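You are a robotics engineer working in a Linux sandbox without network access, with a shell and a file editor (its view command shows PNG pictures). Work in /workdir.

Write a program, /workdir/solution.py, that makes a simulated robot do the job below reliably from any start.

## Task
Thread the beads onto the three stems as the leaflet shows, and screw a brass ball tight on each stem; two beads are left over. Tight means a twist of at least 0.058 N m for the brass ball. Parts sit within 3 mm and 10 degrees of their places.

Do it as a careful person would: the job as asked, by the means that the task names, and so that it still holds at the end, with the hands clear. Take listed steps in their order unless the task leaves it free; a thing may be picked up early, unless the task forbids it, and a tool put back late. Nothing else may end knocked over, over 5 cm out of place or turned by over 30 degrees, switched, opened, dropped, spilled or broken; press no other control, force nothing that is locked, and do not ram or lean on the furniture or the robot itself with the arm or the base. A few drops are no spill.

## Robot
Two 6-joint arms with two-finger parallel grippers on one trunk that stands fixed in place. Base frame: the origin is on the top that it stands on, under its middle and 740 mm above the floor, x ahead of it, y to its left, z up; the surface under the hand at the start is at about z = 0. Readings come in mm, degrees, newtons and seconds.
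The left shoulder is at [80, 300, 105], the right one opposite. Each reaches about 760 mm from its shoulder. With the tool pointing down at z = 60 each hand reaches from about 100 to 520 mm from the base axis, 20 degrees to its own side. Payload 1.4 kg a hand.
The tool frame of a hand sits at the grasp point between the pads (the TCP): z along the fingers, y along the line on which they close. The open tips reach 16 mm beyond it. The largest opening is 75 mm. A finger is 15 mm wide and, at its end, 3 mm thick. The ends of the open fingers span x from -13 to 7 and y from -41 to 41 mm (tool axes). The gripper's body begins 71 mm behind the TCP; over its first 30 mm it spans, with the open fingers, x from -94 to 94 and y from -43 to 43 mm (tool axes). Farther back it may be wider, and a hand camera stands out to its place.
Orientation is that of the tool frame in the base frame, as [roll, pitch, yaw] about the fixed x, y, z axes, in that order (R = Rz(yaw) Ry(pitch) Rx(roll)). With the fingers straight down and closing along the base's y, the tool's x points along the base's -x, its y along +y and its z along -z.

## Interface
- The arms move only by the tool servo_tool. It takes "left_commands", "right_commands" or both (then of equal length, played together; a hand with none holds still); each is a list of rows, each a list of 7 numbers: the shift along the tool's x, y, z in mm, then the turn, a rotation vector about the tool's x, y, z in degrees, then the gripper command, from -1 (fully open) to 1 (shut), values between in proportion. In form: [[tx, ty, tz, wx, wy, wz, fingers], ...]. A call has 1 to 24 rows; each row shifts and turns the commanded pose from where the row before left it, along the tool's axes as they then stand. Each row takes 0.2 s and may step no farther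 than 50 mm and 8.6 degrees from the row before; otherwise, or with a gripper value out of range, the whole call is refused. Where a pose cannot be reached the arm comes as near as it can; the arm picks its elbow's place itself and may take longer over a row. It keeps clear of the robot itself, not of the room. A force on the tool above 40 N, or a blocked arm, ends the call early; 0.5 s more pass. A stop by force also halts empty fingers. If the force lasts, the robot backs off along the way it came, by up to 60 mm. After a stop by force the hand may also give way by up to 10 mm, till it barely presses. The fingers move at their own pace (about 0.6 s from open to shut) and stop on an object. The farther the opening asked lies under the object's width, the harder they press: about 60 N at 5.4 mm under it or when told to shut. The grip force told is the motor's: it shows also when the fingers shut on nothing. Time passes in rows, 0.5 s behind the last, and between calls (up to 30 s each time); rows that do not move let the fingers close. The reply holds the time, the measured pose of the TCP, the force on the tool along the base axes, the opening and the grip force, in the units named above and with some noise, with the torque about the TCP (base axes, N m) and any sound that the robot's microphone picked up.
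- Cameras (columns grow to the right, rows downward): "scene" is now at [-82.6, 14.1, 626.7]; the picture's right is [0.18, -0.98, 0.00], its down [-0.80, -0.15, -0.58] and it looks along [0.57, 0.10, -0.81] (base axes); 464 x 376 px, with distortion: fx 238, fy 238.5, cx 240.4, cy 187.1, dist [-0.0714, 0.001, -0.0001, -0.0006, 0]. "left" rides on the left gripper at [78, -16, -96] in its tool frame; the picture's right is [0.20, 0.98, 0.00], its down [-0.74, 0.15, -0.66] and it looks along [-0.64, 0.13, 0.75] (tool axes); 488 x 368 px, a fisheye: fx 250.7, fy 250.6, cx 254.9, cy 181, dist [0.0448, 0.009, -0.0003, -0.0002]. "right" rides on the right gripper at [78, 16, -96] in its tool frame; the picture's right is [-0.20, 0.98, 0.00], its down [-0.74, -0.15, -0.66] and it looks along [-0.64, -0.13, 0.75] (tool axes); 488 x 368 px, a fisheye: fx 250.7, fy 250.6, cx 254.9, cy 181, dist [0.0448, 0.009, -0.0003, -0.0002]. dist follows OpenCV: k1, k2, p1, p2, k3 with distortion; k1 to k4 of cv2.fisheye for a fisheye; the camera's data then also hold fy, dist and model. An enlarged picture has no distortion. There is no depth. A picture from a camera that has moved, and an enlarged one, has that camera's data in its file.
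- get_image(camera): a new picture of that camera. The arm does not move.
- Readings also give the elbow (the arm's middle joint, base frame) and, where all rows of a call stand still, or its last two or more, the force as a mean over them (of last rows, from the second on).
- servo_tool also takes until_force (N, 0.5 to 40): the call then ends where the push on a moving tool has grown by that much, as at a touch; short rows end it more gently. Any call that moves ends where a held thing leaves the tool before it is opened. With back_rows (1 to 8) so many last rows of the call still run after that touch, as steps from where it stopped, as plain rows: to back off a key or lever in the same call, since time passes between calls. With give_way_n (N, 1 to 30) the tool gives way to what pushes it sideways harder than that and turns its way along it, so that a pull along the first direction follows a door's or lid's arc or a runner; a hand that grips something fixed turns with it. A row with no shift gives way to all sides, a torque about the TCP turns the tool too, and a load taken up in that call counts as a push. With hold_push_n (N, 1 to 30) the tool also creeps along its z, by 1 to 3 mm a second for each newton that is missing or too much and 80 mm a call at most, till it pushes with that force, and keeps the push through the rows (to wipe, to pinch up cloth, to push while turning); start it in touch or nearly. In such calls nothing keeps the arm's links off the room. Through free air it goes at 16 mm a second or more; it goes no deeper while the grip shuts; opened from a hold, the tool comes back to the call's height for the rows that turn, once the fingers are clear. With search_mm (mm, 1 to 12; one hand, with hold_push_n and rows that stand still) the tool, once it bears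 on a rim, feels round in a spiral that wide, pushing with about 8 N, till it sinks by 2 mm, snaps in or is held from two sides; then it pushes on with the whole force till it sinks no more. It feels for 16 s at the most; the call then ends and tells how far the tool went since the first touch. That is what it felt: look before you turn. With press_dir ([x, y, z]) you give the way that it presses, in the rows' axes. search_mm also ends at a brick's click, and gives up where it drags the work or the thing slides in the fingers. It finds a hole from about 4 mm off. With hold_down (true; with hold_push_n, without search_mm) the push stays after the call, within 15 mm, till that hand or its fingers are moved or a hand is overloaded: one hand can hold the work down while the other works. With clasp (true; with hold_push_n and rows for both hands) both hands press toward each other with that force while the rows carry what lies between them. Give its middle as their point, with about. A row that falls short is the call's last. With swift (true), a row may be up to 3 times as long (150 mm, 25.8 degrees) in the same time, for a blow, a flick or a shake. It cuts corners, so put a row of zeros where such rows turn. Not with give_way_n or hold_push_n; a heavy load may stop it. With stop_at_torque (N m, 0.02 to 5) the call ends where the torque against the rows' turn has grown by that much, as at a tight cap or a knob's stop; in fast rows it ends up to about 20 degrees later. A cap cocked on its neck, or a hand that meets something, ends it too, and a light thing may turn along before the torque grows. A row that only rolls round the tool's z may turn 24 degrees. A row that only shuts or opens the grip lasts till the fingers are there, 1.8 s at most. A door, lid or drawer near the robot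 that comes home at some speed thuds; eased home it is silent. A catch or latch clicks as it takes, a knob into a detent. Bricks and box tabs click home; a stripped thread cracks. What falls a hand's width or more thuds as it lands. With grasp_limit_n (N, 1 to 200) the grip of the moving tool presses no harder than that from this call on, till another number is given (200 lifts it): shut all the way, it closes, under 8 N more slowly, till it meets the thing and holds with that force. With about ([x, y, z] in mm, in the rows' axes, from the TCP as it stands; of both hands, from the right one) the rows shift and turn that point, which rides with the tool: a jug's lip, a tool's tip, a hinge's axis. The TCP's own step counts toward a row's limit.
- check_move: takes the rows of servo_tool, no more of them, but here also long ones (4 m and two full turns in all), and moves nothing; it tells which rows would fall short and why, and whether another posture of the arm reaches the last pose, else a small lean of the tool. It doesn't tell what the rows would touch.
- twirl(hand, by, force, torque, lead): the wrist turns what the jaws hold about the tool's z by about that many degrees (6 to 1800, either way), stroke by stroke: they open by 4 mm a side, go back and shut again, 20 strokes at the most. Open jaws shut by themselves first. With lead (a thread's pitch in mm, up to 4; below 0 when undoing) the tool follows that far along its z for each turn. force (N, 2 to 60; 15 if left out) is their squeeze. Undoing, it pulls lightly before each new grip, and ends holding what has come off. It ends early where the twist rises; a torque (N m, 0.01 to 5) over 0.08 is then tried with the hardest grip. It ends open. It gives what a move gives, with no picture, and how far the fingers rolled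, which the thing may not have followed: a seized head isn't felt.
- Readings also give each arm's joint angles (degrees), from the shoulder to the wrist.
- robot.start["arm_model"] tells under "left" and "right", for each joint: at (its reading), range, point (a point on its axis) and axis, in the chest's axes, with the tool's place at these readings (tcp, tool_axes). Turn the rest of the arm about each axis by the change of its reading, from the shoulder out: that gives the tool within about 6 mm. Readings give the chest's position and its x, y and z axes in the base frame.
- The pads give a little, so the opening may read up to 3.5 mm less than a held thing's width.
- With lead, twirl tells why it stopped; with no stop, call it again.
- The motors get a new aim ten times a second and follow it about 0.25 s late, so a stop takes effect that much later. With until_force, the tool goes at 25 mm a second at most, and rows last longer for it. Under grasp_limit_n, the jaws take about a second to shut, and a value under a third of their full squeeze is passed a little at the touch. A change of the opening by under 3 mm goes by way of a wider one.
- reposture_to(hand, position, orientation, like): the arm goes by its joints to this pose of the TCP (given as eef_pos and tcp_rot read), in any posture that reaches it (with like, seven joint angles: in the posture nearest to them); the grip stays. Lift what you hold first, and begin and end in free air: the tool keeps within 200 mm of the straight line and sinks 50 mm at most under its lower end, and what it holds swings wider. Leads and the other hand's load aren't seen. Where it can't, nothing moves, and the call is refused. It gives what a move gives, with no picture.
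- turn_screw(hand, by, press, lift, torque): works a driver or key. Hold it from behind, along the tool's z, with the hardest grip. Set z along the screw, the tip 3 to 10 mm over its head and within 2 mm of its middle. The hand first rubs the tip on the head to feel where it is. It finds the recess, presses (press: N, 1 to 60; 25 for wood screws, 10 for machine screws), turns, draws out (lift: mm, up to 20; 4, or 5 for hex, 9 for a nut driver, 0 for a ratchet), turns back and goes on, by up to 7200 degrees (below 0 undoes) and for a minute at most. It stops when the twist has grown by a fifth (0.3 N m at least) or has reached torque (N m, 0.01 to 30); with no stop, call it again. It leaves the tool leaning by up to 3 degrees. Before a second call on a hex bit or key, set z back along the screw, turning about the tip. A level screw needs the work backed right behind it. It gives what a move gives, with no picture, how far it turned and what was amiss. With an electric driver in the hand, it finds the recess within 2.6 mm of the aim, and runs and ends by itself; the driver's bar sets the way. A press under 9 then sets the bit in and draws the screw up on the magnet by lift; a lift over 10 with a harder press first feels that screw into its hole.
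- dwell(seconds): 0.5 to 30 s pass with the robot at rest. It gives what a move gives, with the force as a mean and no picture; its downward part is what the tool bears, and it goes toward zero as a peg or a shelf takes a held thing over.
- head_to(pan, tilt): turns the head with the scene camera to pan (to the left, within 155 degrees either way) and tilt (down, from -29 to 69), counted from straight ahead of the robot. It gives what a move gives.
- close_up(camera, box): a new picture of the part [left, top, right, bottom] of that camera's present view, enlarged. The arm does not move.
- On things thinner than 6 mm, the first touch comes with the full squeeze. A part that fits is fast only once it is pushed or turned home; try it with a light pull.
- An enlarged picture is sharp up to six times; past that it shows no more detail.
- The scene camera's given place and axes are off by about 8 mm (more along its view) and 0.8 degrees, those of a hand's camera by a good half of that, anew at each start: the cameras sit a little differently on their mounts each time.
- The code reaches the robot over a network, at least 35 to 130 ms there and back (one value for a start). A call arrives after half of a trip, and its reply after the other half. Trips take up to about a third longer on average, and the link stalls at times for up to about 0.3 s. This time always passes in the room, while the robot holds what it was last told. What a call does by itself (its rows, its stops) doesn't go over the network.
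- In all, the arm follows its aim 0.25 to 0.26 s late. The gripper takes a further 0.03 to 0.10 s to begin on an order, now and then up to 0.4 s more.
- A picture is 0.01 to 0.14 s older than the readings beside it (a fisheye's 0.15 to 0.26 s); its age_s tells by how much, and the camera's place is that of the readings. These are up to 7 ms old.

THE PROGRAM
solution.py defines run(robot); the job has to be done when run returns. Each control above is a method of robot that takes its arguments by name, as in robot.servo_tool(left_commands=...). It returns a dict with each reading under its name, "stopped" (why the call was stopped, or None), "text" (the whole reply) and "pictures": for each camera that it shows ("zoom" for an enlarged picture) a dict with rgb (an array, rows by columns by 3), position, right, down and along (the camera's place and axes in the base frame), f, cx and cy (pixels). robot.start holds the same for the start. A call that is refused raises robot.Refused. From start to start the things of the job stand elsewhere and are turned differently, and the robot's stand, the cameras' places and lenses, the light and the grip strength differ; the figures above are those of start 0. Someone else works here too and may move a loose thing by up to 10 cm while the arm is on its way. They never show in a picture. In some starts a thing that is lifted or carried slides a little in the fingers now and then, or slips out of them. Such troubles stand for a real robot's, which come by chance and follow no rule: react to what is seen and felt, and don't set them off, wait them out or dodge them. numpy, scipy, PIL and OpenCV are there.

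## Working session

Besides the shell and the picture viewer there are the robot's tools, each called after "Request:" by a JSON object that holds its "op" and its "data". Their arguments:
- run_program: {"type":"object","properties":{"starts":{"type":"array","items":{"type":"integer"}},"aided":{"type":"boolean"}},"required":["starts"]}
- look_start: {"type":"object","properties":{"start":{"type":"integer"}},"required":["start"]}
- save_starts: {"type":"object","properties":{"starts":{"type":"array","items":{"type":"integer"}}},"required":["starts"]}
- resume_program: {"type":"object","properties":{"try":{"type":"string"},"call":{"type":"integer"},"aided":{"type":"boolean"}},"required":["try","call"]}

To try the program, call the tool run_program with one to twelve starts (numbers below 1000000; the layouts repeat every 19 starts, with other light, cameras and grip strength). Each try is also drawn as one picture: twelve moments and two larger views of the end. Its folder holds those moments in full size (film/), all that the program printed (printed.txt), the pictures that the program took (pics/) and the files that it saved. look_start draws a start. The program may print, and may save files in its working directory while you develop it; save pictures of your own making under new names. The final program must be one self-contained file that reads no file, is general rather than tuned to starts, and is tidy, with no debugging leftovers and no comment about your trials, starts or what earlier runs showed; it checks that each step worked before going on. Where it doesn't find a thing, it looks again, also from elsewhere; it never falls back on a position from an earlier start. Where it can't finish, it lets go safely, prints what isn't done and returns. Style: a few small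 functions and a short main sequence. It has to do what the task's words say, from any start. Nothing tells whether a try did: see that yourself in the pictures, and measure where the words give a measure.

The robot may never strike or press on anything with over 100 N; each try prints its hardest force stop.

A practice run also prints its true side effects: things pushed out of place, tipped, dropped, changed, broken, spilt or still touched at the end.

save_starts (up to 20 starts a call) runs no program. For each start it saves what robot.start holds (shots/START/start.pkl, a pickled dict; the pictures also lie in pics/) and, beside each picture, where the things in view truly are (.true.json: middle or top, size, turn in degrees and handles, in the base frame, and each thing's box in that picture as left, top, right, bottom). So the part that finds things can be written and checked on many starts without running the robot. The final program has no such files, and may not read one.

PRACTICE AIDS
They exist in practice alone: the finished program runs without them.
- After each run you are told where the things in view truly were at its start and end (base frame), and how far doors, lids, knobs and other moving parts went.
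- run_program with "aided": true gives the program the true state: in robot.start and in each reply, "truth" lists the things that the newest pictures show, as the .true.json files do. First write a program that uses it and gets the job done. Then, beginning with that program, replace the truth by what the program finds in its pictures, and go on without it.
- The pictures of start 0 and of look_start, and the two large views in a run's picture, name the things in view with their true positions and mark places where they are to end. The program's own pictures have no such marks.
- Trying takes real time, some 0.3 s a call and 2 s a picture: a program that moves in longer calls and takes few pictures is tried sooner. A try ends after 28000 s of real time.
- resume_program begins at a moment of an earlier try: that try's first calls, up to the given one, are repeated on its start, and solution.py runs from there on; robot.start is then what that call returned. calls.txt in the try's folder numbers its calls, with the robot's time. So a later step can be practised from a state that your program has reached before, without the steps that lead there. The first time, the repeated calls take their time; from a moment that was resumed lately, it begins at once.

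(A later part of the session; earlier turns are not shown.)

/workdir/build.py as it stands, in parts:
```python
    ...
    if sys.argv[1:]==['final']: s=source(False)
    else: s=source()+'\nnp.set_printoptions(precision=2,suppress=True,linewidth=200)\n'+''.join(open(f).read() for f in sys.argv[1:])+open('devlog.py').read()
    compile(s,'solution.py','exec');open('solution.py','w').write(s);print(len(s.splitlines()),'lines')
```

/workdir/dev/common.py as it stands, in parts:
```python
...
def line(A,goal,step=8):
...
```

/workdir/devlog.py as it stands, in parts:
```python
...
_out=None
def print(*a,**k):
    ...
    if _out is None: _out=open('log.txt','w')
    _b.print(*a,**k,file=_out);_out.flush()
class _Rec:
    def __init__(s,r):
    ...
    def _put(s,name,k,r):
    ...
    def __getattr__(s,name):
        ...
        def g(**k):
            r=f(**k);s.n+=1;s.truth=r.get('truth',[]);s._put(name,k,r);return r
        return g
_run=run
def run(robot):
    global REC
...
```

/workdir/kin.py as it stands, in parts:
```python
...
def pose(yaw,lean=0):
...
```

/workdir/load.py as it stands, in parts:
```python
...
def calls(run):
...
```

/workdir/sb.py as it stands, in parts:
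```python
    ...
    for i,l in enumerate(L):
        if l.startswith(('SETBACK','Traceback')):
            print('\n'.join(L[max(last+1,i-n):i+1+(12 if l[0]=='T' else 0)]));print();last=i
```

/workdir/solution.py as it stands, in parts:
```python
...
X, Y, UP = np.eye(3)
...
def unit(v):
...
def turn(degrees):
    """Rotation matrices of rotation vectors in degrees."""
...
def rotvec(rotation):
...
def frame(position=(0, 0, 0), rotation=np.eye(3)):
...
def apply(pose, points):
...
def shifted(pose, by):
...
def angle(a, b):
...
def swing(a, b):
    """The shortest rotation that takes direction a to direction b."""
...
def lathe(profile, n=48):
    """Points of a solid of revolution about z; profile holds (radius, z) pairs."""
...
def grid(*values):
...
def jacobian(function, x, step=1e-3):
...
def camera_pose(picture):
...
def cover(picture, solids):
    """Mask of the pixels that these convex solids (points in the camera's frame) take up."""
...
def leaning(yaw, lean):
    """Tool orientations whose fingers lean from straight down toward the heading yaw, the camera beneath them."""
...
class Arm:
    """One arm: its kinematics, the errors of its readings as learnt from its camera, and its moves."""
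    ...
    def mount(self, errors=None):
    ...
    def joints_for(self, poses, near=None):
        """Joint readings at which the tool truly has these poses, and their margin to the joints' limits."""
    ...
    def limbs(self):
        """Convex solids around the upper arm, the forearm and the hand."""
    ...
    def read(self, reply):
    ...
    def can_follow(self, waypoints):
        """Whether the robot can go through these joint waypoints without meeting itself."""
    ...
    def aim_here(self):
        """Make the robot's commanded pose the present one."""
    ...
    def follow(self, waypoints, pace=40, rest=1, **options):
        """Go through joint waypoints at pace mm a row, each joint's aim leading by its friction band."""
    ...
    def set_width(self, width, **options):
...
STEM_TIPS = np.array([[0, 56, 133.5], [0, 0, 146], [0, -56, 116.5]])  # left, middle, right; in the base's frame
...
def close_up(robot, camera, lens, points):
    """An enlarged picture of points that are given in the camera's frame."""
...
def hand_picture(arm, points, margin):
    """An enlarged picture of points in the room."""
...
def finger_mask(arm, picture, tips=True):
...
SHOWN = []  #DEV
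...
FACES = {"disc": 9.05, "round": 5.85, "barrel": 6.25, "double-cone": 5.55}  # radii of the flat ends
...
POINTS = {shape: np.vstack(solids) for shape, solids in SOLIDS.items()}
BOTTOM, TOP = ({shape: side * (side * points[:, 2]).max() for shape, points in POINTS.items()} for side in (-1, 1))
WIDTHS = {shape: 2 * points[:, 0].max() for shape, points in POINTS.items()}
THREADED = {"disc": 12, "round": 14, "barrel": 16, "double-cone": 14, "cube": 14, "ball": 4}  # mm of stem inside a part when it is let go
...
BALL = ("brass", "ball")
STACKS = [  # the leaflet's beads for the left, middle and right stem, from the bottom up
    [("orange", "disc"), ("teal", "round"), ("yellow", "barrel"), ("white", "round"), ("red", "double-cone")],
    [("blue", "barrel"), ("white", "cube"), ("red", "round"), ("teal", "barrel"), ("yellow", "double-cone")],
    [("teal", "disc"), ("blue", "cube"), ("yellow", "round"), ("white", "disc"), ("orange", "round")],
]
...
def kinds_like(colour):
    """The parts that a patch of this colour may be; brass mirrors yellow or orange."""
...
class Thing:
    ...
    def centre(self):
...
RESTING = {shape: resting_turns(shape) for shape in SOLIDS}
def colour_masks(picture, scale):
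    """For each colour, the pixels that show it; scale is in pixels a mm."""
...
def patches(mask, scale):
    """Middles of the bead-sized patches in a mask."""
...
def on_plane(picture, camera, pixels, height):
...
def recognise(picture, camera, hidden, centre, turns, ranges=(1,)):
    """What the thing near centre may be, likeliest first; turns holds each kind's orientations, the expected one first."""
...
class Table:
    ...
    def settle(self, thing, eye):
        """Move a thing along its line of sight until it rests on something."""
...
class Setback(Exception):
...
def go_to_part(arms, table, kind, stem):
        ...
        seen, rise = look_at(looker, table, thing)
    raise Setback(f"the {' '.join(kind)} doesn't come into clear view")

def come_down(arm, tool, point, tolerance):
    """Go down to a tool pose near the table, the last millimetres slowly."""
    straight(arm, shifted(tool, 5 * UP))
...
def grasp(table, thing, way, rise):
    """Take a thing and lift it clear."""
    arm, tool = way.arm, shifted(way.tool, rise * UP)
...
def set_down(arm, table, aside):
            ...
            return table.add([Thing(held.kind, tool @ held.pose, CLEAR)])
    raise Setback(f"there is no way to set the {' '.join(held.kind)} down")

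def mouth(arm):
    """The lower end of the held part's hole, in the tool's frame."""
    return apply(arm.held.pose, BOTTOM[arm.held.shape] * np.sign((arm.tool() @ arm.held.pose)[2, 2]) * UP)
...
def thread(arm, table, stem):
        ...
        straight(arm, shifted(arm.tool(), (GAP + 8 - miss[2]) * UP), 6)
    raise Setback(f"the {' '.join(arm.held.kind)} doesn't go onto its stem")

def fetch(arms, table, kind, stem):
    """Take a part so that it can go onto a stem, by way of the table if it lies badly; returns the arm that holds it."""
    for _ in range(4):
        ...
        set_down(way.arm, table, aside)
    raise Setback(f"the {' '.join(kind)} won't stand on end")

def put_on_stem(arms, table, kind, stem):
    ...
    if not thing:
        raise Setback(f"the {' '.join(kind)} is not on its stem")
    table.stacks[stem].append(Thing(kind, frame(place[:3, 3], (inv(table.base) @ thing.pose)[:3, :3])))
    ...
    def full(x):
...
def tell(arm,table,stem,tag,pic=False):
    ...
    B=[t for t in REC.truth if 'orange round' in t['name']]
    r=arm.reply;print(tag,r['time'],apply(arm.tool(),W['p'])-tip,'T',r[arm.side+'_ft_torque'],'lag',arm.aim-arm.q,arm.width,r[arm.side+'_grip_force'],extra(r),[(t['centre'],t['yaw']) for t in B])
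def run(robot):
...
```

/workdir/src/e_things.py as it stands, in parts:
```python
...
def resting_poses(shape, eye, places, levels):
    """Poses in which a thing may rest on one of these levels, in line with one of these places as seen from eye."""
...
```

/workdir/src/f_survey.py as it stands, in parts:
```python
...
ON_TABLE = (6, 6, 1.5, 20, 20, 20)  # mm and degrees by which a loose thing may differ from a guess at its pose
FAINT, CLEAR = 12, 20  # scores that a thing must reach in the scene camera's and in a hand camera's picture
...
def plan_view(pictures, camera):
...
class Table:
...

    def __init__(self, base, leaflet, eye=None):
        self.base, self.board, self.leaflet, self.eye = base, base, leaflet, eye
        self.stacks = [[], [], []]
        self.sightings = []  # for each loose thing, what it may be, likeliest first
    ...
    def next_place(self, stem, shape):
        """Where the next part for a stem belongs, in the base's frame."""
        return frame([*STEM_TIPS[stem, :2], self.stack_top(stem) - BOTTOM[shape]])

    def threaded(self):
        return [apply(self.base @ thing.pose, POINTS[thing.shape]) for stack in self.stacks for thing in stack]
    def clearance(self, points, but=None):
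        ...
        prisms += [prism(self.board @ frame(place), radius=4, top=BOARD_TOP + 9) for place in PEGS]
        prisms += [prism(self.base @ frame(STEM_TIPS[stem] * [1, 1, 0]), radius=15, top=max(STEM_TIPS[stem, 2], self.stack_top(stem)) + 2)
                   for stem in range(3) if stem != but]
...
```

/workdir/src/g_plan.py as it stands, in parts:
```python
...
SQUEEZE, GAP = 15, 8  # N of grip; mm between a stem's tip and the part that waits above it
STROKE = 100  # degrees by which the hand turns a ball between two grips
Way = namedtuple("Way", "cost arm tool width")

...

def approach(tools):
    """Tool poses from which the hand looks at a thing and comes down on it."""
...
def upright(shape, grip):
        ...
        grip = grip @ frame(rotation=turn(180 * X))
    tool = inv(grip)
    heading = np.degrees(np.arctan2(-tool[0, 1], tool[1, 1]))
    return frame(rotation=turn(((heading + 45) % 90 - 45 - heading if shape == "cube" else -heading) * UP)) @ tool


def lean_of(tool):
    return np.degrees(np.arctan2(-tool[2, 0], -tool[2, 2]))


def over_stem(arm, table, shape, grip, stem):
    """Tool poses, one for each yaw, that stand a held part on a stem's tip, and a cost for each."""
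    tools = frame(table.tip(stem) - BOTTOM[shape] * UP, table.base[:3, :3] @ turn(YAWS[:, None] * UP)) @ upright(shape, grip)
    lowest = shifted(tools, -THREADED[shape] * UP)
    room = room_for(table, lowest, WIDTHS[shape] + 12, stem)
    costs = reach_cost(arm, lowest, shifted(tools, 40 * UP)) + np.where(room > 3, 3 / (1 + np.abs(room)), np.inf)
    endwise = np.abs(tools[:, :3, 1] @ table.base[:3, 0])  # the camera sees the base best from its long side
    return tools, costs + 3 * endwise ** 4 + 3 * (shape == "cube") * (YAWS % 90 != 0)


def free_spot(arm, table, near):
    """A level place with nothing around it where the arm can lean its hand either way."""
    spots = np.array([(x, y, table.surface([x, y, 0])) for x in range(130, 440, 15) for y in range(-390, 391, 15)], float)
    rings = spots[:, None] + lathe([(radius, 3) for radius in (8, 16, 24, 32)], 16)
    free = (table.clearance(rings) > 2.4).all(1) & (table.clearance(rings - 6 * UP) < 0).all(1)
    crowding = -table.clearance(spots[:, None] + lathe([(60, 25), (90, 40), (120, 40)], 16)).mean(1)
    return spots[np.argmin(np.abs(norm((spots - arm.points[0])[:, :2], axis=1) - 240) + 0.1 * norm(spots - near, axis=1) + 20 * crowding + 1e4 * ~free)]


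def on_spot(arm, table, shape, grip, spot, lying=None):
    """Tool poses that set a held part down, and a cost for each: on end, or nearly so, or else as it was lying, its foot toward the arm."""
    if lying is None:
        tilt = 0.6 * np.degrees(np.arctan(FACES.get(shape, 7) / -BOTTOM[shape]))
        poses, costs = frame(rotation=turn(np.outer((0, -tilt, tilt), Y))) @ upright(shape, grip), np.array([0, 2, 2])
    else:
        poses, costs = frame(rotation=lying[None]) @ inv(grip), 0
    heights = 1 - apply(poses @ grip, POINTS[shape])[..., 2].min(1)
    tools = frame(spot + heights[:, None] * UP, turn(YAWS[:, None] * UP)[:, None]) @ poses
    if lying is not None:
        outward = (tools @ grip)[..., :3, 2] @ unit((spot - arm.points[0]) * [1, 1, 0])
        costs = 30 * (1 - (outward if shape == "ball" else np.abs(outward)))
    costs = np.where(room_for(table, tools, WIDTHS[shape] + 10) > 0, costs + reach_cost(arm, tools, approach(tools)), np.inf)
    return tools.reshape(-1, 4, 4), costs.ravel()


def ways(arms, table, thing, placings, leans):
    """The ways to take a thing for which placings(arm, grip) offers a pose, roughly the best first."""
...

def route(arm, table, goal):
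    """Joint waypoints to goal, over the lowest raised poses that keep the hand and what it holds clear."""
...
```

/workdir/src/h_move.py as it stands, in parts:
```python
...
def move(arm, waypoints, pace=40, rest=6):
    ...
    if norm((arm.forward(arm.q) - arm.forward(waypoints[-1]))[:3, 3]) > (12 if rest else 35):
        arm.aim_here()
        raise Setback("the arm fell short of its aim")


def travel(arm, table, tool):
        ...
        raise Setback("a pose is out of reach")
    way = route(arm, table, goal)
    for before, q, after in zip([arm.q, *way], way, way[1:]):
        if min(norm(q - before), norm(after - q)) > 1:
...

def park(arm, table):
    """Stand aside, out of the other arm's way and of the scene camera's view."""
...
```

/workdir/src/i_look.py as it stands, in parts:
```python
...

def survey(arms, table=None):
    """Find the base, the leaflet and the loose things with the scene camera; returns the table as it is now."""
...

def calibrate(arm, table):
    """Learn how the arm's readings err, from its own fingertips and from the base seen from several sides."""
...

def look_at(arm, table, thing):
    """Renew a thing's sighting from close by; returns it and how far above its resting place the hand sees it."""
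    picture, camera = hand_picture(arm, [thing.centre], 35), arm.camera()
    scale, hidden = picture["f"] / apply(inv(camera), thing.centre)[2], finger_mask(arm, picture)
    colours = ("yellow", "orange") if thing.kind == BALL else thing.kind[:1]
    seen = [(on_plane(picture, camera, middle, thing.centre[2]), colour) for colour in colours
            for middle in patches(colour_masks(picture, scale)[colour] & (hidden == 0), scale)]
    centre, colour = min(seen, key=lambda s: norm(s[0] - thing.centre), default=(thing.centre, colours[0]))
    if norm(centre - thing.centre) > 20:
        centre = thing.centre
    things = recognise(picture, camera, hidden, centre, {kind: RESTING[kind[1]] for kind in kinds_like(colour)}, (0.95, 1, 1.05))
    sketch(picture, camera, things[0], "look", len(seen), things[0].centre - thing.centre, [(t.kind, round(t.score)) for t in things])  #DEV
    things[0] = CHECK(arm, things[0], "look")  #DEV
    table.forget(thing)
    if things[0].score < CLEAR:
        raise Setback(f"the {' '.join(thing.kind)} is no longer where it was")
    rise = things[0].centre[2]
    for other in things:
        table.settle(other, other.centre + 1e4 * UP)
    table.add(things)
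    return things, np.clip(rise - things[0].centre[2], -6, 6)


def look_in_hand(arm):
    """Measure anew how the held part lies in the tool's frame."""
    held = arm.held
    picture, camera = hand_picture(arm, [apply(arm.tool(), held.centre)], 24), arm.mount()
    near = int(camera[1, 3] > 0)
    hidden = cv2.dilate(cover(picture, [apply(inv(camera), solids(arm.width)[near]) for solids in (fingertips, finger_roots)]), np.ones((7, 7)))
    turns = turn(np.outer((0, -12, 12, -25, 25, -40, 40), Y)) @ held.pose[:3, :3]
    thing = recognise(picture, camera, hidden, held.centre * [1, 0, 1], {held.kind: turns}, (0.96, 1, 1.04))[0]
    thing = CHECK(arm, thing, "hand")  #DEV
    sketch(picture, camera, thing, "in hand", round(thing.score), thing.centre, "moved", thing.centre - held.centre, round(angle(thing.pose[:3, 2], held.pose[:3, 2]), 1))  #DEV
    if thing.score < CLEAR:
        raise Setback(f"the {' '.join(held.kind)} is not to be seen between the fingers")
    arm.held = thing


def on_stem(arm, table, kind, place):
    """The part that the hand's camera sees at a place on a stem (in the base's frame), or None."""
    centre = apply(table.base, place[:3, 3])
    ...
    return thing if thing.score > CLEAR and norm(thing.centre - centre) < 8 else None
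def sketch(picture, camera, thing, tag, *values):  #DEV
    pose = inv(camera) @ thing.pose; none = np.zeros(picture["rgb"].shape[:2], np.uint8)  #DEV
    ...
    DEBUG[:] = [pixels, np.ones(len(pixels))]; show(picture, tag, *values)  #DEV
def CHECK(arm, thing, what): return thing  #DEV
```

```bash
cd /workdir; cat > ed.py <<'E'
def sub(f,a,b,count=1):
    s=open(f).read();assert a in s,(f,a);open(f,'w').write(s.replace(a,b,count))
def between(f,a,b,new):
    s=open(f).read();i=s.index(a);j=s.index(b,i) if b else len(s);open(f,'w').write(s[:i]+new+s[j:])
E
python3 - <<'E'
from ed import *
f='src/f_survey.py'
between(f,'    def __init__(self, base, leaflet, eye=None):','        self.stacks =','''    def __init__(self):
        self.base = self.board = frame(300 * X)  # only to keep clear of, until they have been seen
        self.leaflet, self.eye = frame(500 * X), None
''')
f='src/g_plan.py'
sub(f,'STROKE = 100  # degrees by which the hand turns a ball between two grips\n','''STROKE = 120  # degrees by which the hand turns a ball between two grips
SIGHT = unit(np.array([-0.29, 0, 1]))  # the middle of what a hand's camera sees beside the fingers, in the tool's frame
''')
sub(f,'def approach(tools):','''def way_cost(arm, tools):
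    """A cost that grows with the way from where the tool is now."""
    steps = inv(arm.tool()) @ tools
    return norm(steps[..., :3, 3], axis=-1) / 400 + norm(rotvec(steps[..., :3, :3]), axis=-1) / 200


def approach(tools):''')
between(f,'def lean_of(tool):','def free_spot','''def lean_of(tool):
    return np.degrees(np.arctan2(-tool[2, 0], -tool[2, 2]))


def yaw_of(tool):
    return np.degrees(np.arctan2(-tool[0, 1], tool[1, 1]))


def over_stem(arm, table, shape, grip, stem):
    """Tool poses, one for each yaw, that stand a held part on a stem's tip, and a cost for each."""
    tools = frame(table.tip(stem) - BOTTOM[shape] * UP, table.base[:3, :3] @ turn(YAWS[:, None] * UP)) @ upright(shape, grip)
    lowest = shifted(tools, -THREADED[shape] * UP)
    room = room_for(table, lowest, WIDTHS[shape] + 12, stem)
    costs = reach_cost(arm, lowest, shifted(tools, 40 * UP)) + np.where((room > 3) & (2 < lean_of(tools[0]) < 52), 3 / (1 + np.abs(room)), np.inf)
    endwise = np.abs(tools[:, :3, 1] @ table.base[:3, 0])  # the camera sees the base best from its long side
    return tools, costs + 3 * endwise ** 4 + 3 * (shape == "cube") * (YAWS % 90 != 0)


def around_ball(table, stem, yaws):
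    """Tool poses that have the ball on a stem between the pads."""
    turns = leaning(yaws, 25)
    return frame(table.tip(stem) + 10 * UP - turns @ PAD_MIDDLE, turns)


def best_stroke(arms, table, stem):
    """The arm that turns the ball on a stem best, and the yaw at which its strokes end."""
    tools = around_ball(table, stem, YAWS)
    room = room_for(table, tools, WIDTHS["ball"] + 12, stem)
    costs = np.array([reach_cost(arm, tools) + np.where(room > 2, 3 / (1 + np.abs(room)), np.inf) + way_cost(arm, tools).min() for arm in arms])
    costs = np.lib.stride_tricks.sliding_window_view(costs, STROKE // 10 + 1, axis=1).max(-1)
    side, first = np.unravel_index(costs.argmin(), costs.shape)
    return arms[side], YAWS[first]


def viewpoints(arms, table, place, distance, slant):
    """Arms and tool poses from which a hand's camera sees a place at about this slant, each from a new side."""
    turns, options = leaning(*grid(YAWS[::2], LEANS[::2]).T), []
    for arm in arms:
        tools = frame(place - turns @ (arm.mount()[:3, 3] + distance * SIGHT), turns)
        sights = place - np.arange(30, 130, 10)[:, None] * (turns @ SIGHT)[:, None]
        free = (room_for(table, tools, 75) > 12) & (table.clearance(sights + 25 * UP).min(1) > 3)
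        costs = reach_cost(arm, tools) + way_cost(arm, tools) + np.abs(angle(turns @ SIGHT, -UP) - slant) / 10
        options += zip(costs[free & (costs < np.inf)], itertools.repeat(arm), tools[free & (costs < np.inf)])
    while options:
        _, arm, tool = min(options, key=lambda option: option[0])
        options = [option for option in options if angle(option[2][:3, :3] @ SIGHT, tool[:3, :3] @ SIGHT) > 25]
        yield arm, tool


''')
between(f,'def free_spot','def route','''def free_spot(arm, table):
    """A level place with nothing around it where the arm can lean its hand either way."""
    spots = np.array([(x, y, table.surface([x, y, 0])) for x in range(130, 440, 15) for y in range(-390, 391, 15)], float)
    rings = spots[:, None] + lathe([(radius, 3) for radius in (8, 16, 24, 32)], 16)
    free = (table.clearance(rings) > 2.4).all(1) & (table.clearance(rings - 6 * UP) < 0).all(1)
    crowding = -table.clearance(spots[:, None] + lathe([(60, 25), (90, 40), (120, 40)], 16)).mean(1)
    costs = np.abs(norm((spots - arm.points[0])[:, :2], axis=1) - 240) + 0.1 * norm(spots - table.base[:3, 3], axis=1) + 20 * crowding
    return spots[np.argmin(costs + 1e4 * ~free)]


def landing_tilts(shape):
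    """Tilts at which a part may be set down, as the list goes on less well: to stand on end, to lie, anyhow."""
    steady = 0.6 * np.degrees(np.arctan(FACES.get(shape, 7) / -BOTTOM[shape]))
    return [np.array([0, -steady, steady]), np.array([-90, 90, -80, 80]), np.arange(-170, 180, 20)]


def on_spot(arm, table, shape, grip, spot, tilts):
    """Tool poses that set a held part down at these tilts, and a cost for each; if it is to lie, its foot should point at the arm."""
    poses = frame(rotation=turn(np.outer(tilts, Y))) @ upright(shape, grip)
    heights = 1 - apply(poses @ grip, POINTS[shape])[..., 2].min(1)
    tools = frame(spot + heights[:, None] * UP, turn(YAWS[:, None] * UP)[:, None]) @ poses
    outward = (tools @ grip)[..., :3, 2] @ unit((spot - arm.points[0]) * [1, 1, 0])
    costs = 2 * (tilts % 90 != 0) + 30 * (np.abs(tilts) > 45) * (1 - (outward if shape == "ball" else np.abs(outward)))
    costs = np.where(room_for(table, tools, WIDTHS[shape] + 10) > 0, costs + reach_cost(arm, tools, approach(tools)), np.inf)
    return tools.reshape(-1, 4, 4), costs.ravel()


def ways(arms, table, thing, placings, leans):
    """The ways to take a thing for which placings(arm, grip) offers a pose, roughly the best first."""
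    turns = grasp_turns(thing)
    tools = frame(thing.centre - turns @ PAD_MIDDLE, turns)
    lean = np.array([lean_of(upright(thing.shape, inv(tool) @ thing.pose)) for tool in tools])
    costs = np.where((lean >= leans[0]) & (lean <= leans[1]), np.abs(lean - 24) / 12 + 6 * np.abs(turns[:, :, 1] @ thing.pose[:3, 2]), np.inf)
    options = [option for arm in arms for option in zip(costs + reach_cost(arm, tools, approach(tools)) + way_cost(arm, tools),
                                                        itertools.repeat(arm), turns) if option[0] < np.inf]
    known, found = {}, []
    for cost, arm, rotation in sorted(options, key=lambda option: option[0]):
        key = arm, *np.round(thing.pose[:3, 2] @ rotation * 15)
        way = known.get(key, 0) < np.inf and grasp_for(arm, table, thing, rotation)
        if way and key not in known:
            known[key] = placings(arm, inv(way.tool) @ thing.pose)[1].min()
        if way and known[key] < np.inf:
            found.append(way._replace(cost=way.cost + cost + known[key]))
        if len(found) == 25:
            yield from sorted(found, key=lambda way: way.cost)
            found = []
    yield from sorted(found, key=lambda way: way.cost)


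def plans(arms, table, thing, stem):
    """Ways to take a thing: those that lead to its stem first, then those that only lay it better."""
    yield from ways(arms, table, thing, lambda arm, grip: over_stem(arm, table, thing.shape, grip, stem), (8, 46))
    spots = {arm: free_spot(arm, table) for arm in arms}
    for tilts in landing_tilts(thing.shape)[:2]:
        yield from ways(arms, table, thing, lambda arm, grip: on_spot(arm, table, thing.shape, grip, spots[arm], tilts), (-90, 90))


''')
sub(f,'''    tool = inv(grip)
    heading = np.degrees(np.arctan2(-tool[0, 1], tool[1, 1]))
    return frame(rotation=turn(((heading + 45) % 90 - 45 - heading if shape == "cube" else -heading) * UP)) @ tool''','''    yaw = yaw_of(inv(grip))
    return frame(rotation=turn(((yaw + 45) % 90 - 45 - yaw if shape == "cube" else -yaw) * UP)) @ inv(grip)''')

f='src/h_move.py'
sub(f,'''    way = route(arm, table, goal)
''','''    arm.aim_here()
    way = route(arm, table, goal)
''')
between(f,'def park(arm, table):',None,'''def swivel(arm, table, stem, yaw, **options):
    """Swing the hand about the ball on a stem to this yaw; returns whether the twist rose on the way."""
    yaws = np.linspace(yaw_of(arm.tool()), yaw, int(abs(yaw - yaw_of(arm.tool())) / 6.8) + 2)[1:]
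    stopped = arm.follow(arm.joints_for(around_ball(table, stem, yaws), arm.q)[0], **options)
    if stopped and "torque" not in stopped:
        raise Setback(stopped)
    return bool(stopped)


def park(arm, table):
    """Stand aside, out of the other arm's way and of the scene camera's view."""
    side = np.sign(arm.points[0, 1])
    tool = frame([195, 534 * side, 220], leaning(60 * side, 20))
    if norm((arm.tool() - tool)[:3, 3]) > 30:
        travel(arm, table, tool)


def make_way(arms, arm, table):
    park(arms[arm is arms[0]], table)


def can_reach(arm, table, *tools):
    """Whether the arm can go through these tool poses without meeting the robot itself."""
    first, *others = arm.joints_for(np.array(tools))[0]
    return arm.can_follow([*route(arm, table, first), *others])


def shut_on(arm, shape, squeeze=SQUEEZE):
    """Close the fingers gently and check that a thing of this shape's width is between them."""
    before = arm.width
    arm.set_width(0, grasp_limit_n=squeeze)
    print("   shut", shape, arm.width, arm.reply[arm.side + "_grip_force"])  #DEV
    if not -4.3 < arm.width - WIDTHS[shape] < 2.2:
        arm.set_width(before)
        raise Setback(f"the fingers didn't close on the {shape}")
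''')

f='src/i_look.py'
between(f,'def survey(arms, table=None):','def calibrate(arm','''def survey(arms, table):
    """Find the base, the leaflet and the loose things with the scene camera."""
    robot = arms[0].robot
    for arm in arms:
        park(arm, table)
    lens = robot.get_image(camera="scene")["pictures"]["scene"]
    eye = camera_pose(lens) if table.eye is None else table.eye

    def zoom(middle, half):
        return close_up(robot, "scene", lens, apply(inv(eye), middle + grid((-1, 1), (-1, 1), (-1, 1)) * half))
    tiles = [zoom(middle, (125, 185, 0)) for middle in grid((190, 400), (330, 0, -330), [10])]
    middle = dark_block(plan_view(tiles, eye)[0])
    picture = zoom(middle + 60 * UP, (65, 125, 65))
    found = fit_base(picture, eye, middle, np.zeros(picture["rgb"].shape[:2], np.uint8))
    if not found:
        raise Setback("the base is not to be seen")
    plan, missed = plan_view(tiles, found[1])
    if table.eye is None:
        table.board, table.leaflet = found[0], leaflet_foot(plan, found[0])
    table.base, table.eye = found
    table.note_things(plan, missed | cover(plan, [apply(inv(camera_pose(plan)), limb) for arm in arms for limb in arm.limbs()]))
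    print("survey", table.base[:3, 3], rotvec(table.base[:3, :3]), len(table.sightings), [(s[0].kind, s[0].centre.round(), round(s[0].score), round(angle(s[0].pose[:3, 2], UP))) for s in table.sightings])  #DEV
    import os; os.makedirs("fits", exist_ok=True); SHOWN.append("plan"); cv2.imwrite(f"fits/{len(SHOWN):03d}_plan.jpg", plan["rgb"][..., ::-1])  #DEV


def visit(arms, table, place, distance, slant, count=1):
    """Bring a hand's camera to so many viewpoints of a place, one after the other; yields the arm."""
    for arm, tool in viewpoints(arms, table, place, distance, slant):
        make_way(arms, arm, table)
        if can_reach(arm, table, tool):
            travel(arm, table, tool)
            yield arm
            count -= 1
        if not count:
            return


def search(arms, table, kind):
    """Go over the table with the hands' cameras until a part of this kind is seen; returns those that are."""
    for place in sorted(grid((160, 320, 480), range(-340, 341, 170), [10]), key=lambda place: norm(place - table.base[:3, 3])):
        for arm in visit(arms, table, place, 330, 20):
            table.note_things(*plan_view([hand_picture(arm, place + grid((-80, 80), (-85, 85), [0]), 12)], arm.camera()))
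            if table.loose(kind):
                return table.loose(kind)
    raise Setback(f"no {' '.join(kind)} is to be seen")


''')
between(f,'def look_at(arm','def sketch(','''def look_at(arm, table, thing):
    """Renew a thing's sighting from close by; returns it and how far above its resting place the hand sees it."""
    picture, camera = hand_picture(arm, [thing.centre], 35), arm.camera()
    scale, hidden = picture["f"] / apply(inv(camera), thing.centre)[2], finger_mask(arm, picture)
    seen = [(on_plane(picture, camera, middle, thing.centre[2]), colour) for colour, mask in colour_masks(picture, scale).items()
            for middle in patches(mask & (hidden == 0), scale)]
    place, colour = min([s for s in seen if norm(s[0] - thing.centre) < 25], default=(thing.centre, thing.kind[0]),
                        key=lambda s: norm(s[0] - thing.centre) + 25 * (thing.kind not in kinds_like(s[1])))
    places = [place] + [thing.centre] * bool(norm(place - thing.centre) > 4)
    levels = sorted({table.surface(p) for p in place + lathe([(0, 0), (20, 0)], 8)}, key=lambda level: abs(level + 10 - thing.centre[2]))
    kinds = kinds_like("yellow" if colour == "brass" else colour)
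    things = recognise(picture, camera, hidden, {kind: resting_poses(kind[1], camera[:3, 3], places, levels) for kind in kinds}, ON_TABLE)
    sketch(picture, camera, things[0], "look", len(seen), things[0].centre - thing.centre, round(angle(things[0].pose[:3, 2], UP)), [(" ".join(t.kind), round(t.score)) for t in things])  #DEV
    CHECK(arm, things[0], "look", thing)  #DEV
    table.forget(thing)
    if things[0].score < CLEAR:
        raise Setback(f"the {' '.join(thing.kind)} is no longer where it was")
    rise = things[0].settle()
    table.add(things)
    return things, np.clip(rise, -3, 4)


def look_in_hand(arm):
    """Measure anew how the held part lies between the pads, where it can only slide and turn about their line."""
    held = arm.held
    picture, camera = hand_picture(arm, [apply(arm.tool(), held.centre)], 24), arm.mount()
    near = int(camera[1, 3] > 0)
    hidden = cv2.dilate(cover(picture, [apply(inv(camera), solids(arm.width)[near]) for solids in (fingertips, finger_roots)]), np.ones((7, 7)))
    rotation, play = held.pose[:3, :3], 3
    if held.shape == "cube":
        rotation, play = rotation @ swing(np.round(rotation[1] * 0.75), rotation[1]), 1
    centres = (held.centre + np.outer((0, -3.5, 3.5), unit(held.centre - camera[:3, 3]))) * [1, 0, 1] + 0.2 * Y
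    guesses = frame(centres[:, None], turn(np.outer(sorted(range(-64, 65, 8), key=abs), Y)) @ rotation).reshape(-1, 4, 4)
    thing = recognise(picture, camera, hidden, {held.kind: guesses}, (4, 0.3, 4, play, 15, play))[0]
    CHECK(arm, thing, "hand", held)  #DEV
    sketch(picture, camera, thing, "in hand", round(thing.score), thing.centre, "moved", thing.centre - held.centre, round(angle(thing.pose[:3, 2], held.pose[:3, 2]), 1))  #DEV
    if thing.score < CLEAR:
        raise Setback(f"the {' '.join(held.kind)} is not to be seen between the fingers")
    arm.held = thing


def on_stem(arm, table, kind, place):
    """The part that the hand's camera sees near a place on a stem, or None; both are in the base's frame."""
    picture, camera = hand_picture(arm, [apply(table.base, place)], 24), inv(table.base) @ arm.camera()
    guesses = frame(place, RESTING[kind[1]][:15 if kind[1] == "cube" else 1])
    thing = recognise(picture, camera, finger_mask(arm, picture), {kind: guesses}, (1.5, 1.5, 3, 6, 6, 20))[0]
    sketch(picture, camera, thing, "on stem", round(thing.score), thing.centre - place)  #DEV
    return thing if thing.score > 1.5 * CLEAR else None
''')
sub(f,'def CHECK(arm, thing, what): return thing','def CHECK(*a): pass')
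sub('src/f_survey.py','''        return frame([*STEM_TIPS[stem, :2], self.stack_top(stem) - BOTTOM[shape]])''','''        return np.array([*STEM_TIPS[stem, :2], self.stack_top(stem) - BOTTOM[shape]])''')
sub('src/f_survey.py','radius=15, top=max(STEM_TIPS[stem, 2], self.stack_top(stem)) + 2)','radius=15, top=max(STEM_TIPS[stem, 2], self.stack_top(stem)) + 2)')
E
cat > src/j_job.py <<'E'


# ---------------------------------------------------------------- the job

ATTEMPTS = 6
TIGHT = 0.08  # N m of twist at which a stroke ends


def choose(arms, table, things, stem):
    """One of these things and the best way to take it, with the other arm parked; the way is None if there is none."""
    for thing in things:
        for way in itertools.islice(plans(arms, table, thing, stem), 100):
            make_way(arms, way.arm, table)
            if can_reach(way.arm, table, approach(way.tool), way.tool):
                return thing, way
    return things[0], None


def go_to_part(arms, table, kind, stem):
    """Bring a hand above a loose part of this kind, seen from there; returns the part, the way to take it and its rise."""
    seen, rise = [], 0
    for _ in range(8):
        things = sorted(table.loose(kind) or search(arms, table, kind), key=lambda thing: thing not in seen)
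        thing, way = choose(arms, table, things, stem)
        if not way and thing in seen:
            raise Setback(f"there is no way to take the {' '.join(kind)}")
        if not way:
            for arm in visit(arms, table, thing.centre, 180, 40):
                seen, rise = look_at(arm, table, thing)
            continue
        print("  plan", thing.centre, round(angle(thing.pose[:3, 2], UP)), way.arm.side, round(way.cost, 1), np.round([yaw_of(way.tool), lean_of(way.tool)]), apply(inv(way.tool), thing.centre), way.width)  #DEV
        step = inv(way.arm.tool()) @ approach(way.tool)
        if thing in seen and norm(step[:3, 3]) < 20 and norm(rotvec(step[:3, :3])) < 25:
            return thing, way, rise
        way.arm.set_width(WIDTHS[thing.shape] + 14)
        travel(way.arm, table, approach(way.tool))
        seen, rise = look_at(way.arm, table, thing)
    raise Setback(f"the {' '.join(kind)} doesn't come into clear view")


def come_down(arm, tool, point, tolerance):
    """Go down to a tool pose near the table, the last millimetres slowly."""
    straight(arm, shifted(tool, 5 * UP))
    nudge(arm, point, apply(tool, point) + 5 * UP, np.array([tolerance, tolerance, 4]))
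    nudge(arm, point, apply(tool, point), np.array([tolerance, tolerance, 1]))


def grasp(table, thing, way, rise):
    """Take a thing and lift it clear."""
    arm, tool = way.arm, shifted(way.tool, rise * UP)
    if abs(arm.width - way.width) > 2:
        arm.set_width(way.width)
    if norm((arm.tool() - approach(tool))[:3, 3]) > 6:
        straight(arm, approach(tool), 20)
    come_down(arm, tool, apply(inv(way.tool), thing.centre), 1.6)
    grip = inv(arm.tool()) @ shifted(thing.pose, rise * UP)
    shut_on(arm, thing.shape)
    arm.held = Thing(thing.kind, grip)
    table.forget(thing)
    straight(arm, approach(tool))
    look_in_hand(arm)


def let_go(arm, spare):
    arm.set_width(WIDTHS[arm.held.shape] + spare)
    arm.held = None


def set_down(arm, table):
    """Put the held part on a free spot, on end if that can be done."""
    held, spot = arm.held, free_spot(arm, table)
    for tilts in landing_tilts(held.shape):
        tools, costs = on_spot(arm, table, held.shape, held.pose, spot, tilts)
        for tool in tools[np.argsort(costs)[:min(np.isfinite(costs).sum(), 20)]]:
            if can_reach(arm, table, approach(tool), tool):
                print("  set down", spot, round(angle((tool @ held.pose)[:3, 2], UP)), np.round([yaw_of(tool), lean_of(tool)]))  #DEV
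                travel(arm, table, approach(tool))
                come_down(arm, tool, held.centre, 5)
                let_go(arm, 10)
                straight(arm, approach(tool))
                return table.add([Thing(held.kind, tool @ held.pose, CLEAR)])
    raise Setback(f"there is no way to set the {' '.join(held.kind)} down")


def fetch(arms, table, kind, stem):
    """Take a part so that it can go onto a stem, by way of the table if it lies badly; returns the arm that holds it."""
    for _ in range(4):
        thing, way, rise = go_to_part(arms, table, kind, stem)
        grasp(table, thing, way, rise)
        if over_stem(way.arm, table, thing.shape, way.arm.held.pose, stem)[1].min() < np.inf:
            return way.arm
        set_down(way.arm, table)
    raise Setback(f"the {' '.join(kind)} won't stand on end")


def mouth(arm):
    """The lower end of the held part's hole, in the tool's frame."""
    return apply(arm.held.pose, BOTTOM[arm.held.shape] * np.sign((arm.tool() @ arm.held.pose)[2, 2]) * UP)


def line_up(arm, table, stem, offset):
    """Bring the held part's hole just above a stem's tip, so that the shoulder's arc leads onto it; returns whether it did."""
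    tip = table.tip(stem)
    tools, costs = over_stem(arm, table, arm.held.shape, arm.held.pose, stem)
    if costs.min() == np.inf:
        raise Setback(f"the {' '.join(arm.held.kind)} lies askew in the fingers")
    tool = tools[np.argmin(costs + way_cost(arm, tools) / 2)]
    print("  hover", np.round([yaw_of(tool), lean_of(tool)]))  #DEV
    travel(arm, table, shifted(tool, (max(STEM_TIPS[:, 2]) + 20 - tip[2]) * UP))
    sight_base(arm, table)
    straight(arm, shifted(tool, GAP * UP))
    sight_base(arm, table)
    look_in_hand(arm)
    point = mouth(arm) + offset * unit(arm.held.centre - arm.mount()[:3, 3])
    at, arc_way = apply(arm.tool(), point), jacobian(lambda q: apply(arm.tool(q), point), arm.q)[:, 1]
    goal = tip - 1.5 * UP + arc_way * (at[2] - tip[2] + 1.5) / arc_way[2]
    print("   tilt", round(angle((arm.tool() @ arm.held.pose)[:3, 2], UP), 1), "gap", round(at[2] - tip[2], 1))  #DEV
    level = abs((arm.tool() @ arm.held.pose)[2, 2]) > 0.995
    return level and at[2] > tip[2] + 2 and norm(goal - at) < 9 and nudge(arm, point, goal, np.array([0.6, 0.6, 20]))


def thread(arm, table, stem):
    """Lower the held part over a stem; where it meets the tip, try nearer to the camera and farther from it."""
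    tip, depth, offsets = table.tip(stem), THREADED[arm.held.shape], [0, -2, 2]
    for _ in range(5):
        if offsets and line_up(arm, table, stem, offsets[0]):
            lower(arm, mouth(arm), tip[2] - depth)
            look_in_hand(arm)
            miss = apply(arm.tool(), mouth(arm)) - tip
            print("   threaded", miss, round(angle((arm.tool() @ arm.held.pose)[:3, 2], UP), 1))  #DEV
            if norm(miss[:2]) < 4 and miss[2] < -0.6 * depth and abs((arm.tool() @ arm.held.pose)[2, 2]) > 0.96:
                return
            straight(arm, shifted(arm.tool(), (2 * GAP - miss[2]) * UP), 6)
            offsets.pop(0)
    raise Setback(f"the {' '.join(arm.held.kind)} doesn't go onto its stem")


def note_on_stem(lookers, table, kind, stem):
    """Add a part to a stem's stack if one of these arms sees it there; returns whether one did."""
    place = table.next_place(stem, kind[1])
    for arm in lookers:
        thing = on_stem(arm, table, kind, place + 3.5 * UP * (kind == BALL))
        if thing:
            table.stacks[stem].append(Thing(kind, frame(place, thing.pose[:3, :3])))
            return True
    return False


def put_on_stem(arms, table, again, kind, stem):
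    """Take a part, put it on its stem and see that it is there."""
    def others():
        return visit(arms, table, apply(table.base, table.next_place(stem, kind[1])), 180, 45, 2)
    if again and note_on_stem(others(), table, kind, stem):
        return
    arm = fetch(arms, table, kind, stem)
    thread(arm, table, stem)
    let_go(arm, 12)
    straight(arm, shifted(arm.tool(), 35 * UP))
    if not note_on_stem(itertools.chain([arm], others()), table, kind, stem):
        raise Setback(f"the {' '.join(kind)} is not on its stem")


def turn_until_tight(arm, table, stem, end):
    """Turn the ball between the fingers clockwise, stroke by stroke, until two strokes in a row end early on the twist."""
    firm = 0
    for stroke in range(36):
        swivel(arm, table, stem, end + STROKE)
        print("   stroke", stroke, apply(arm.tool(), PAD_MIDDLE) - table.tip(stem), arm.aim - arm.q)  #DEV
        shut_on(arm, "ball", SQUEEZE + 2 * max(stroke - 22, 0))
        try:
            rose = swivel(arm, table, stem, end, stop_at_torque=TIGHT)
        finally:
            print("   turned", round(end + STROKE - yaw_of(arm.tool())), apply(arm.tool(), PAD_MIDDLE) - table.tip(stem), arm.reply[arm.side + "_ft_torque"])  #DEV
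            arm.set_width(WIDTHS["ball"] + 11)
        firm = firm + 1 if rose and yaw_of(arm.tool()) > end + STROKE - 45 else 0
        if firm == 2:
            return
    raise Setback("the brass ball doesn't get tight")


def tighten(arms, table, again, kind, stem):
    """Screw the ball on a stem tight and see that it bears on the beads."""
    arm, end = best_stroke(arms, table, stem)
    tools = around_ball(table, stem, end + np.arange(0, STROKE + 1, 10))
    tool = tools[np.argmin(np.abs(tools[:, :3, 1] @ table.base[:3, 0]))]
    print("  strokes", arm.side, end, round(yaw_of(tool)))  #DEV
    make_way(arms, arm, table)
    arm.set_width(WIDTHS["ball"] + 11)
    travel(arm, table, shifted(tool, 50 * UP))
    sight_base(arm, table)
    straight(arm, shifted(tool, 22 * UP))
    sight_base(arm, table)
    straight(arm, tool)
    turn_until_tight(arm, table, stem, end)
    swivel(arm, table, stem, yaw_of(tool))
    straight(arm, shifted(tool, 30 * UP))
    sight_base(arm, table)
    place = table.stacks[stem][-1].centre
    ball = on_stem(arm, table, kind, place)
    if not ball or ball.centre[2] > place[2] + 2.5:
        raise Setback("the brass ball doesn't bear on the beads")


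def get_ready(arms, table, again):
    """Find everything and learn the arms' errors."""
    if table.eye is None:
        arms[0].robot.head_to(pan=(0, 10, -10)[again % 3], tilt=58)
    survey(arms, table)
    for arm in arms:
        calibrate(arm, table)
        park(arm, table)


def clear_hands(arms, table):
    """Lift the hands, see how things stand, and put down what is still held."""
    for arm in arms:
        if arm.held and arm.width < WIDTHS[arm.held.shape] - 6:
            let_go(arm, 14)
        if arm.tool()[2, 3] < 180:
            straight(arm, shifted(arm.tool(), 30 * UP))
    if table.eye is not None:
        survey(arms, table)
    for arm in arms:
        if arm.held:
            set_down(arm, table)


def persist(arms, table, step, *what):
    """Carry out a step, anew after each setback; returns whether it was done."""
    for again in range(ATTEMPTS):
        try:
            STEP(arms, table, step, what, again)  #DEV
            if again:
                clear_hands(arms, table)
            step(arms, table, again, *what)
            return True
        except (Setback, arms[0].robot.Refused) as why:
            print("Setback:", why)
    return False


def stand_clear(arms, table, again):
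    """Put down what is still held and park both hands."""
    if any(arm.held or arm.tool()[2, 3] < 150 for arm in arms):
        clear_hands(arms, table)
    for arm in arms:
        park(arm, table)


def run(robot):
    arms, table = [Arm(robot, side) for side in ("left", "right")], Table()
    steps = [(put_on_stem, kind, stem) for stem in range(3) for kind in STACKS[stem]]
    steps += [(step, BALL, stem) for stem in (2, 0, 1) for step in (put_on_stem, tighten)]  # the lowest first, for room
    steps = CUT(steps)  #DEV
    if persist(arms, table, get_ready):
        while steps and persist(arms, table, *steps[0]):
            steps.pop(0)
    persist(arms, table, stand_clear)
    for step, kind, stem in steps:
        print("Not done: the", *kind, "is not", "tight on" if step is tighten else "on", "the", ("left", "middle", "right")[stem], "stem")
def STEP(*a): pass  #DEV
def CUT(steps): return steps  #DEV
E
cat > dev/state.py <<'E'
import pickle,base64
W={'n':0}
def dump_state(arms,table,tag,**extra):
    d=dict(n=REC.n,arms=[{**{k:getattr(a,k) for k in ('errors','spread','aim','grip','q','width')},'held':a.held and (a.held.kind,a.held.pose)} for a in arms],
        table={k:getattr(table,k) for k in ('base','board','leaflet','eye')},stacks=[[(t.kind,t.pose) for t in s] for s in table.stacks],
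        sightings=[[(t.kind,t.pose,t.score) for t in s] for s in table.sightings],base0=table.board,**extra)
    import os;os.makedirs('states',exist_ok=True);pickle.dump(d,open(f'states/{tag}.pkl','wb'))
def STEP(arms,table,step,what,again):
    W['table']=table;W['n']+=not again;tag=f"{W['n']-2}_{again}"
    print('STEP',tag,step.__name__,what,'t',max(a.reply['time'] for a in arms),'call',REC.n,_t.strftime('%H:%M:%S'));dump_state(arms,table,tag)
    W['fails']=W.get('fails',0)+bool(again)
    if W['fails']>W.get('most',99): raise RuntimeError('too many setbacks')
def true_place(kind,near):
    B0=W['table'].board;b=B0[:3,3];B=np.array([min((315,265),key=lambda x:abs(x-b[0])),min((55,5,-45,-95,-145),key=lambda y:abs(y-b[1])),0.])
    T=[(apply(B0,np.array(t['centre'])-B+3.5*UP*(kind==BALL)),t) for t in REC.truth if t['name'].startswith(' '.join(kind))]
    T=[t for t in T if norm(t[0]-near)<25]
    return T[0] if T else (None,None)
def CHECK(arm,thing,what,prior):
    F=arm.tool() if what=='hand' else np.eye(4);at=apply(F,thing.centre);t,full=true_place(thing.kind,at);way=unit(at-arm.camera()[:3,3]);tb=W['table']
    pickle.dump(dict(what=what,n=REC.n,side=arm.side,kind=thing.kind,pose=thing.pose,score=thing.score,truth=t,full=full,q=arm.q,tool=arm.tool(),errors=arm.errors,width=arm.width,prior=(prior.kind,prior.pose),shown=len(SHOWN),base=tb.base,board=tb.board),open('looks.pkl','ab'))
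    if t is None: return
    d=(t-at)@way;print('   TRUE',what,thing.kind,'depth',round(d,1),'across',t-at-d*way,'tilt',full['tilt'],round(angle((F@thing.pose)[:3,2],UP)))
E
cat > dev/m1.py <<'E'
W['most']=10
def CUT(steps): return steps[:16]
E
python3 - <<'E'
from ed import *
sub('devlog.py',"    _b.print(*a,**k,file=_out);_out.flush()","    _b.print(*a,**k,file=_out);_out.flush()\n    if a and str(a[0]).startswith(('Setback','Not done')): _b.print(W['n']-2,' '.join(map(str,a[1:]))[:75])")
sub('devlog.py',"s._put(name,k,r);return r","s._put(name,k,r)\n            for l in r.get('text','').splitlines():\n                if 'sound' in l.lower() or 'heard' in l.lower() or 'microphone' in l.lower(): print('   SOUND',l)\n            return r")
sub('sb.py',"'SETBACK'","'Setback'")
E
python3 build.py dev/state.py dev/m1.py; python3 -m pyflakes solution.py 2>/dev/null | head; python3 - <<'E'
import load,glob,collections
S=collections.Counter()
for run in glob.glob('runs/02[0-3]*'):
    for n,name,k,r in load.calls(run):
        for l in r.get('text','').splitlines():
            if not l.startswith(('left','right','chest','head','time','stopped','"')): S[(name,l[:60])]+=1
print([k for k in S if k[0] not in('check_move','close_up')][:20])
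E
```

```text
1545 lines
[('get_image', 'taken'), ('servo_tool', 'heard: thud'), ('start', '5.03 times; it has an f, cx and cy of its own')]
```

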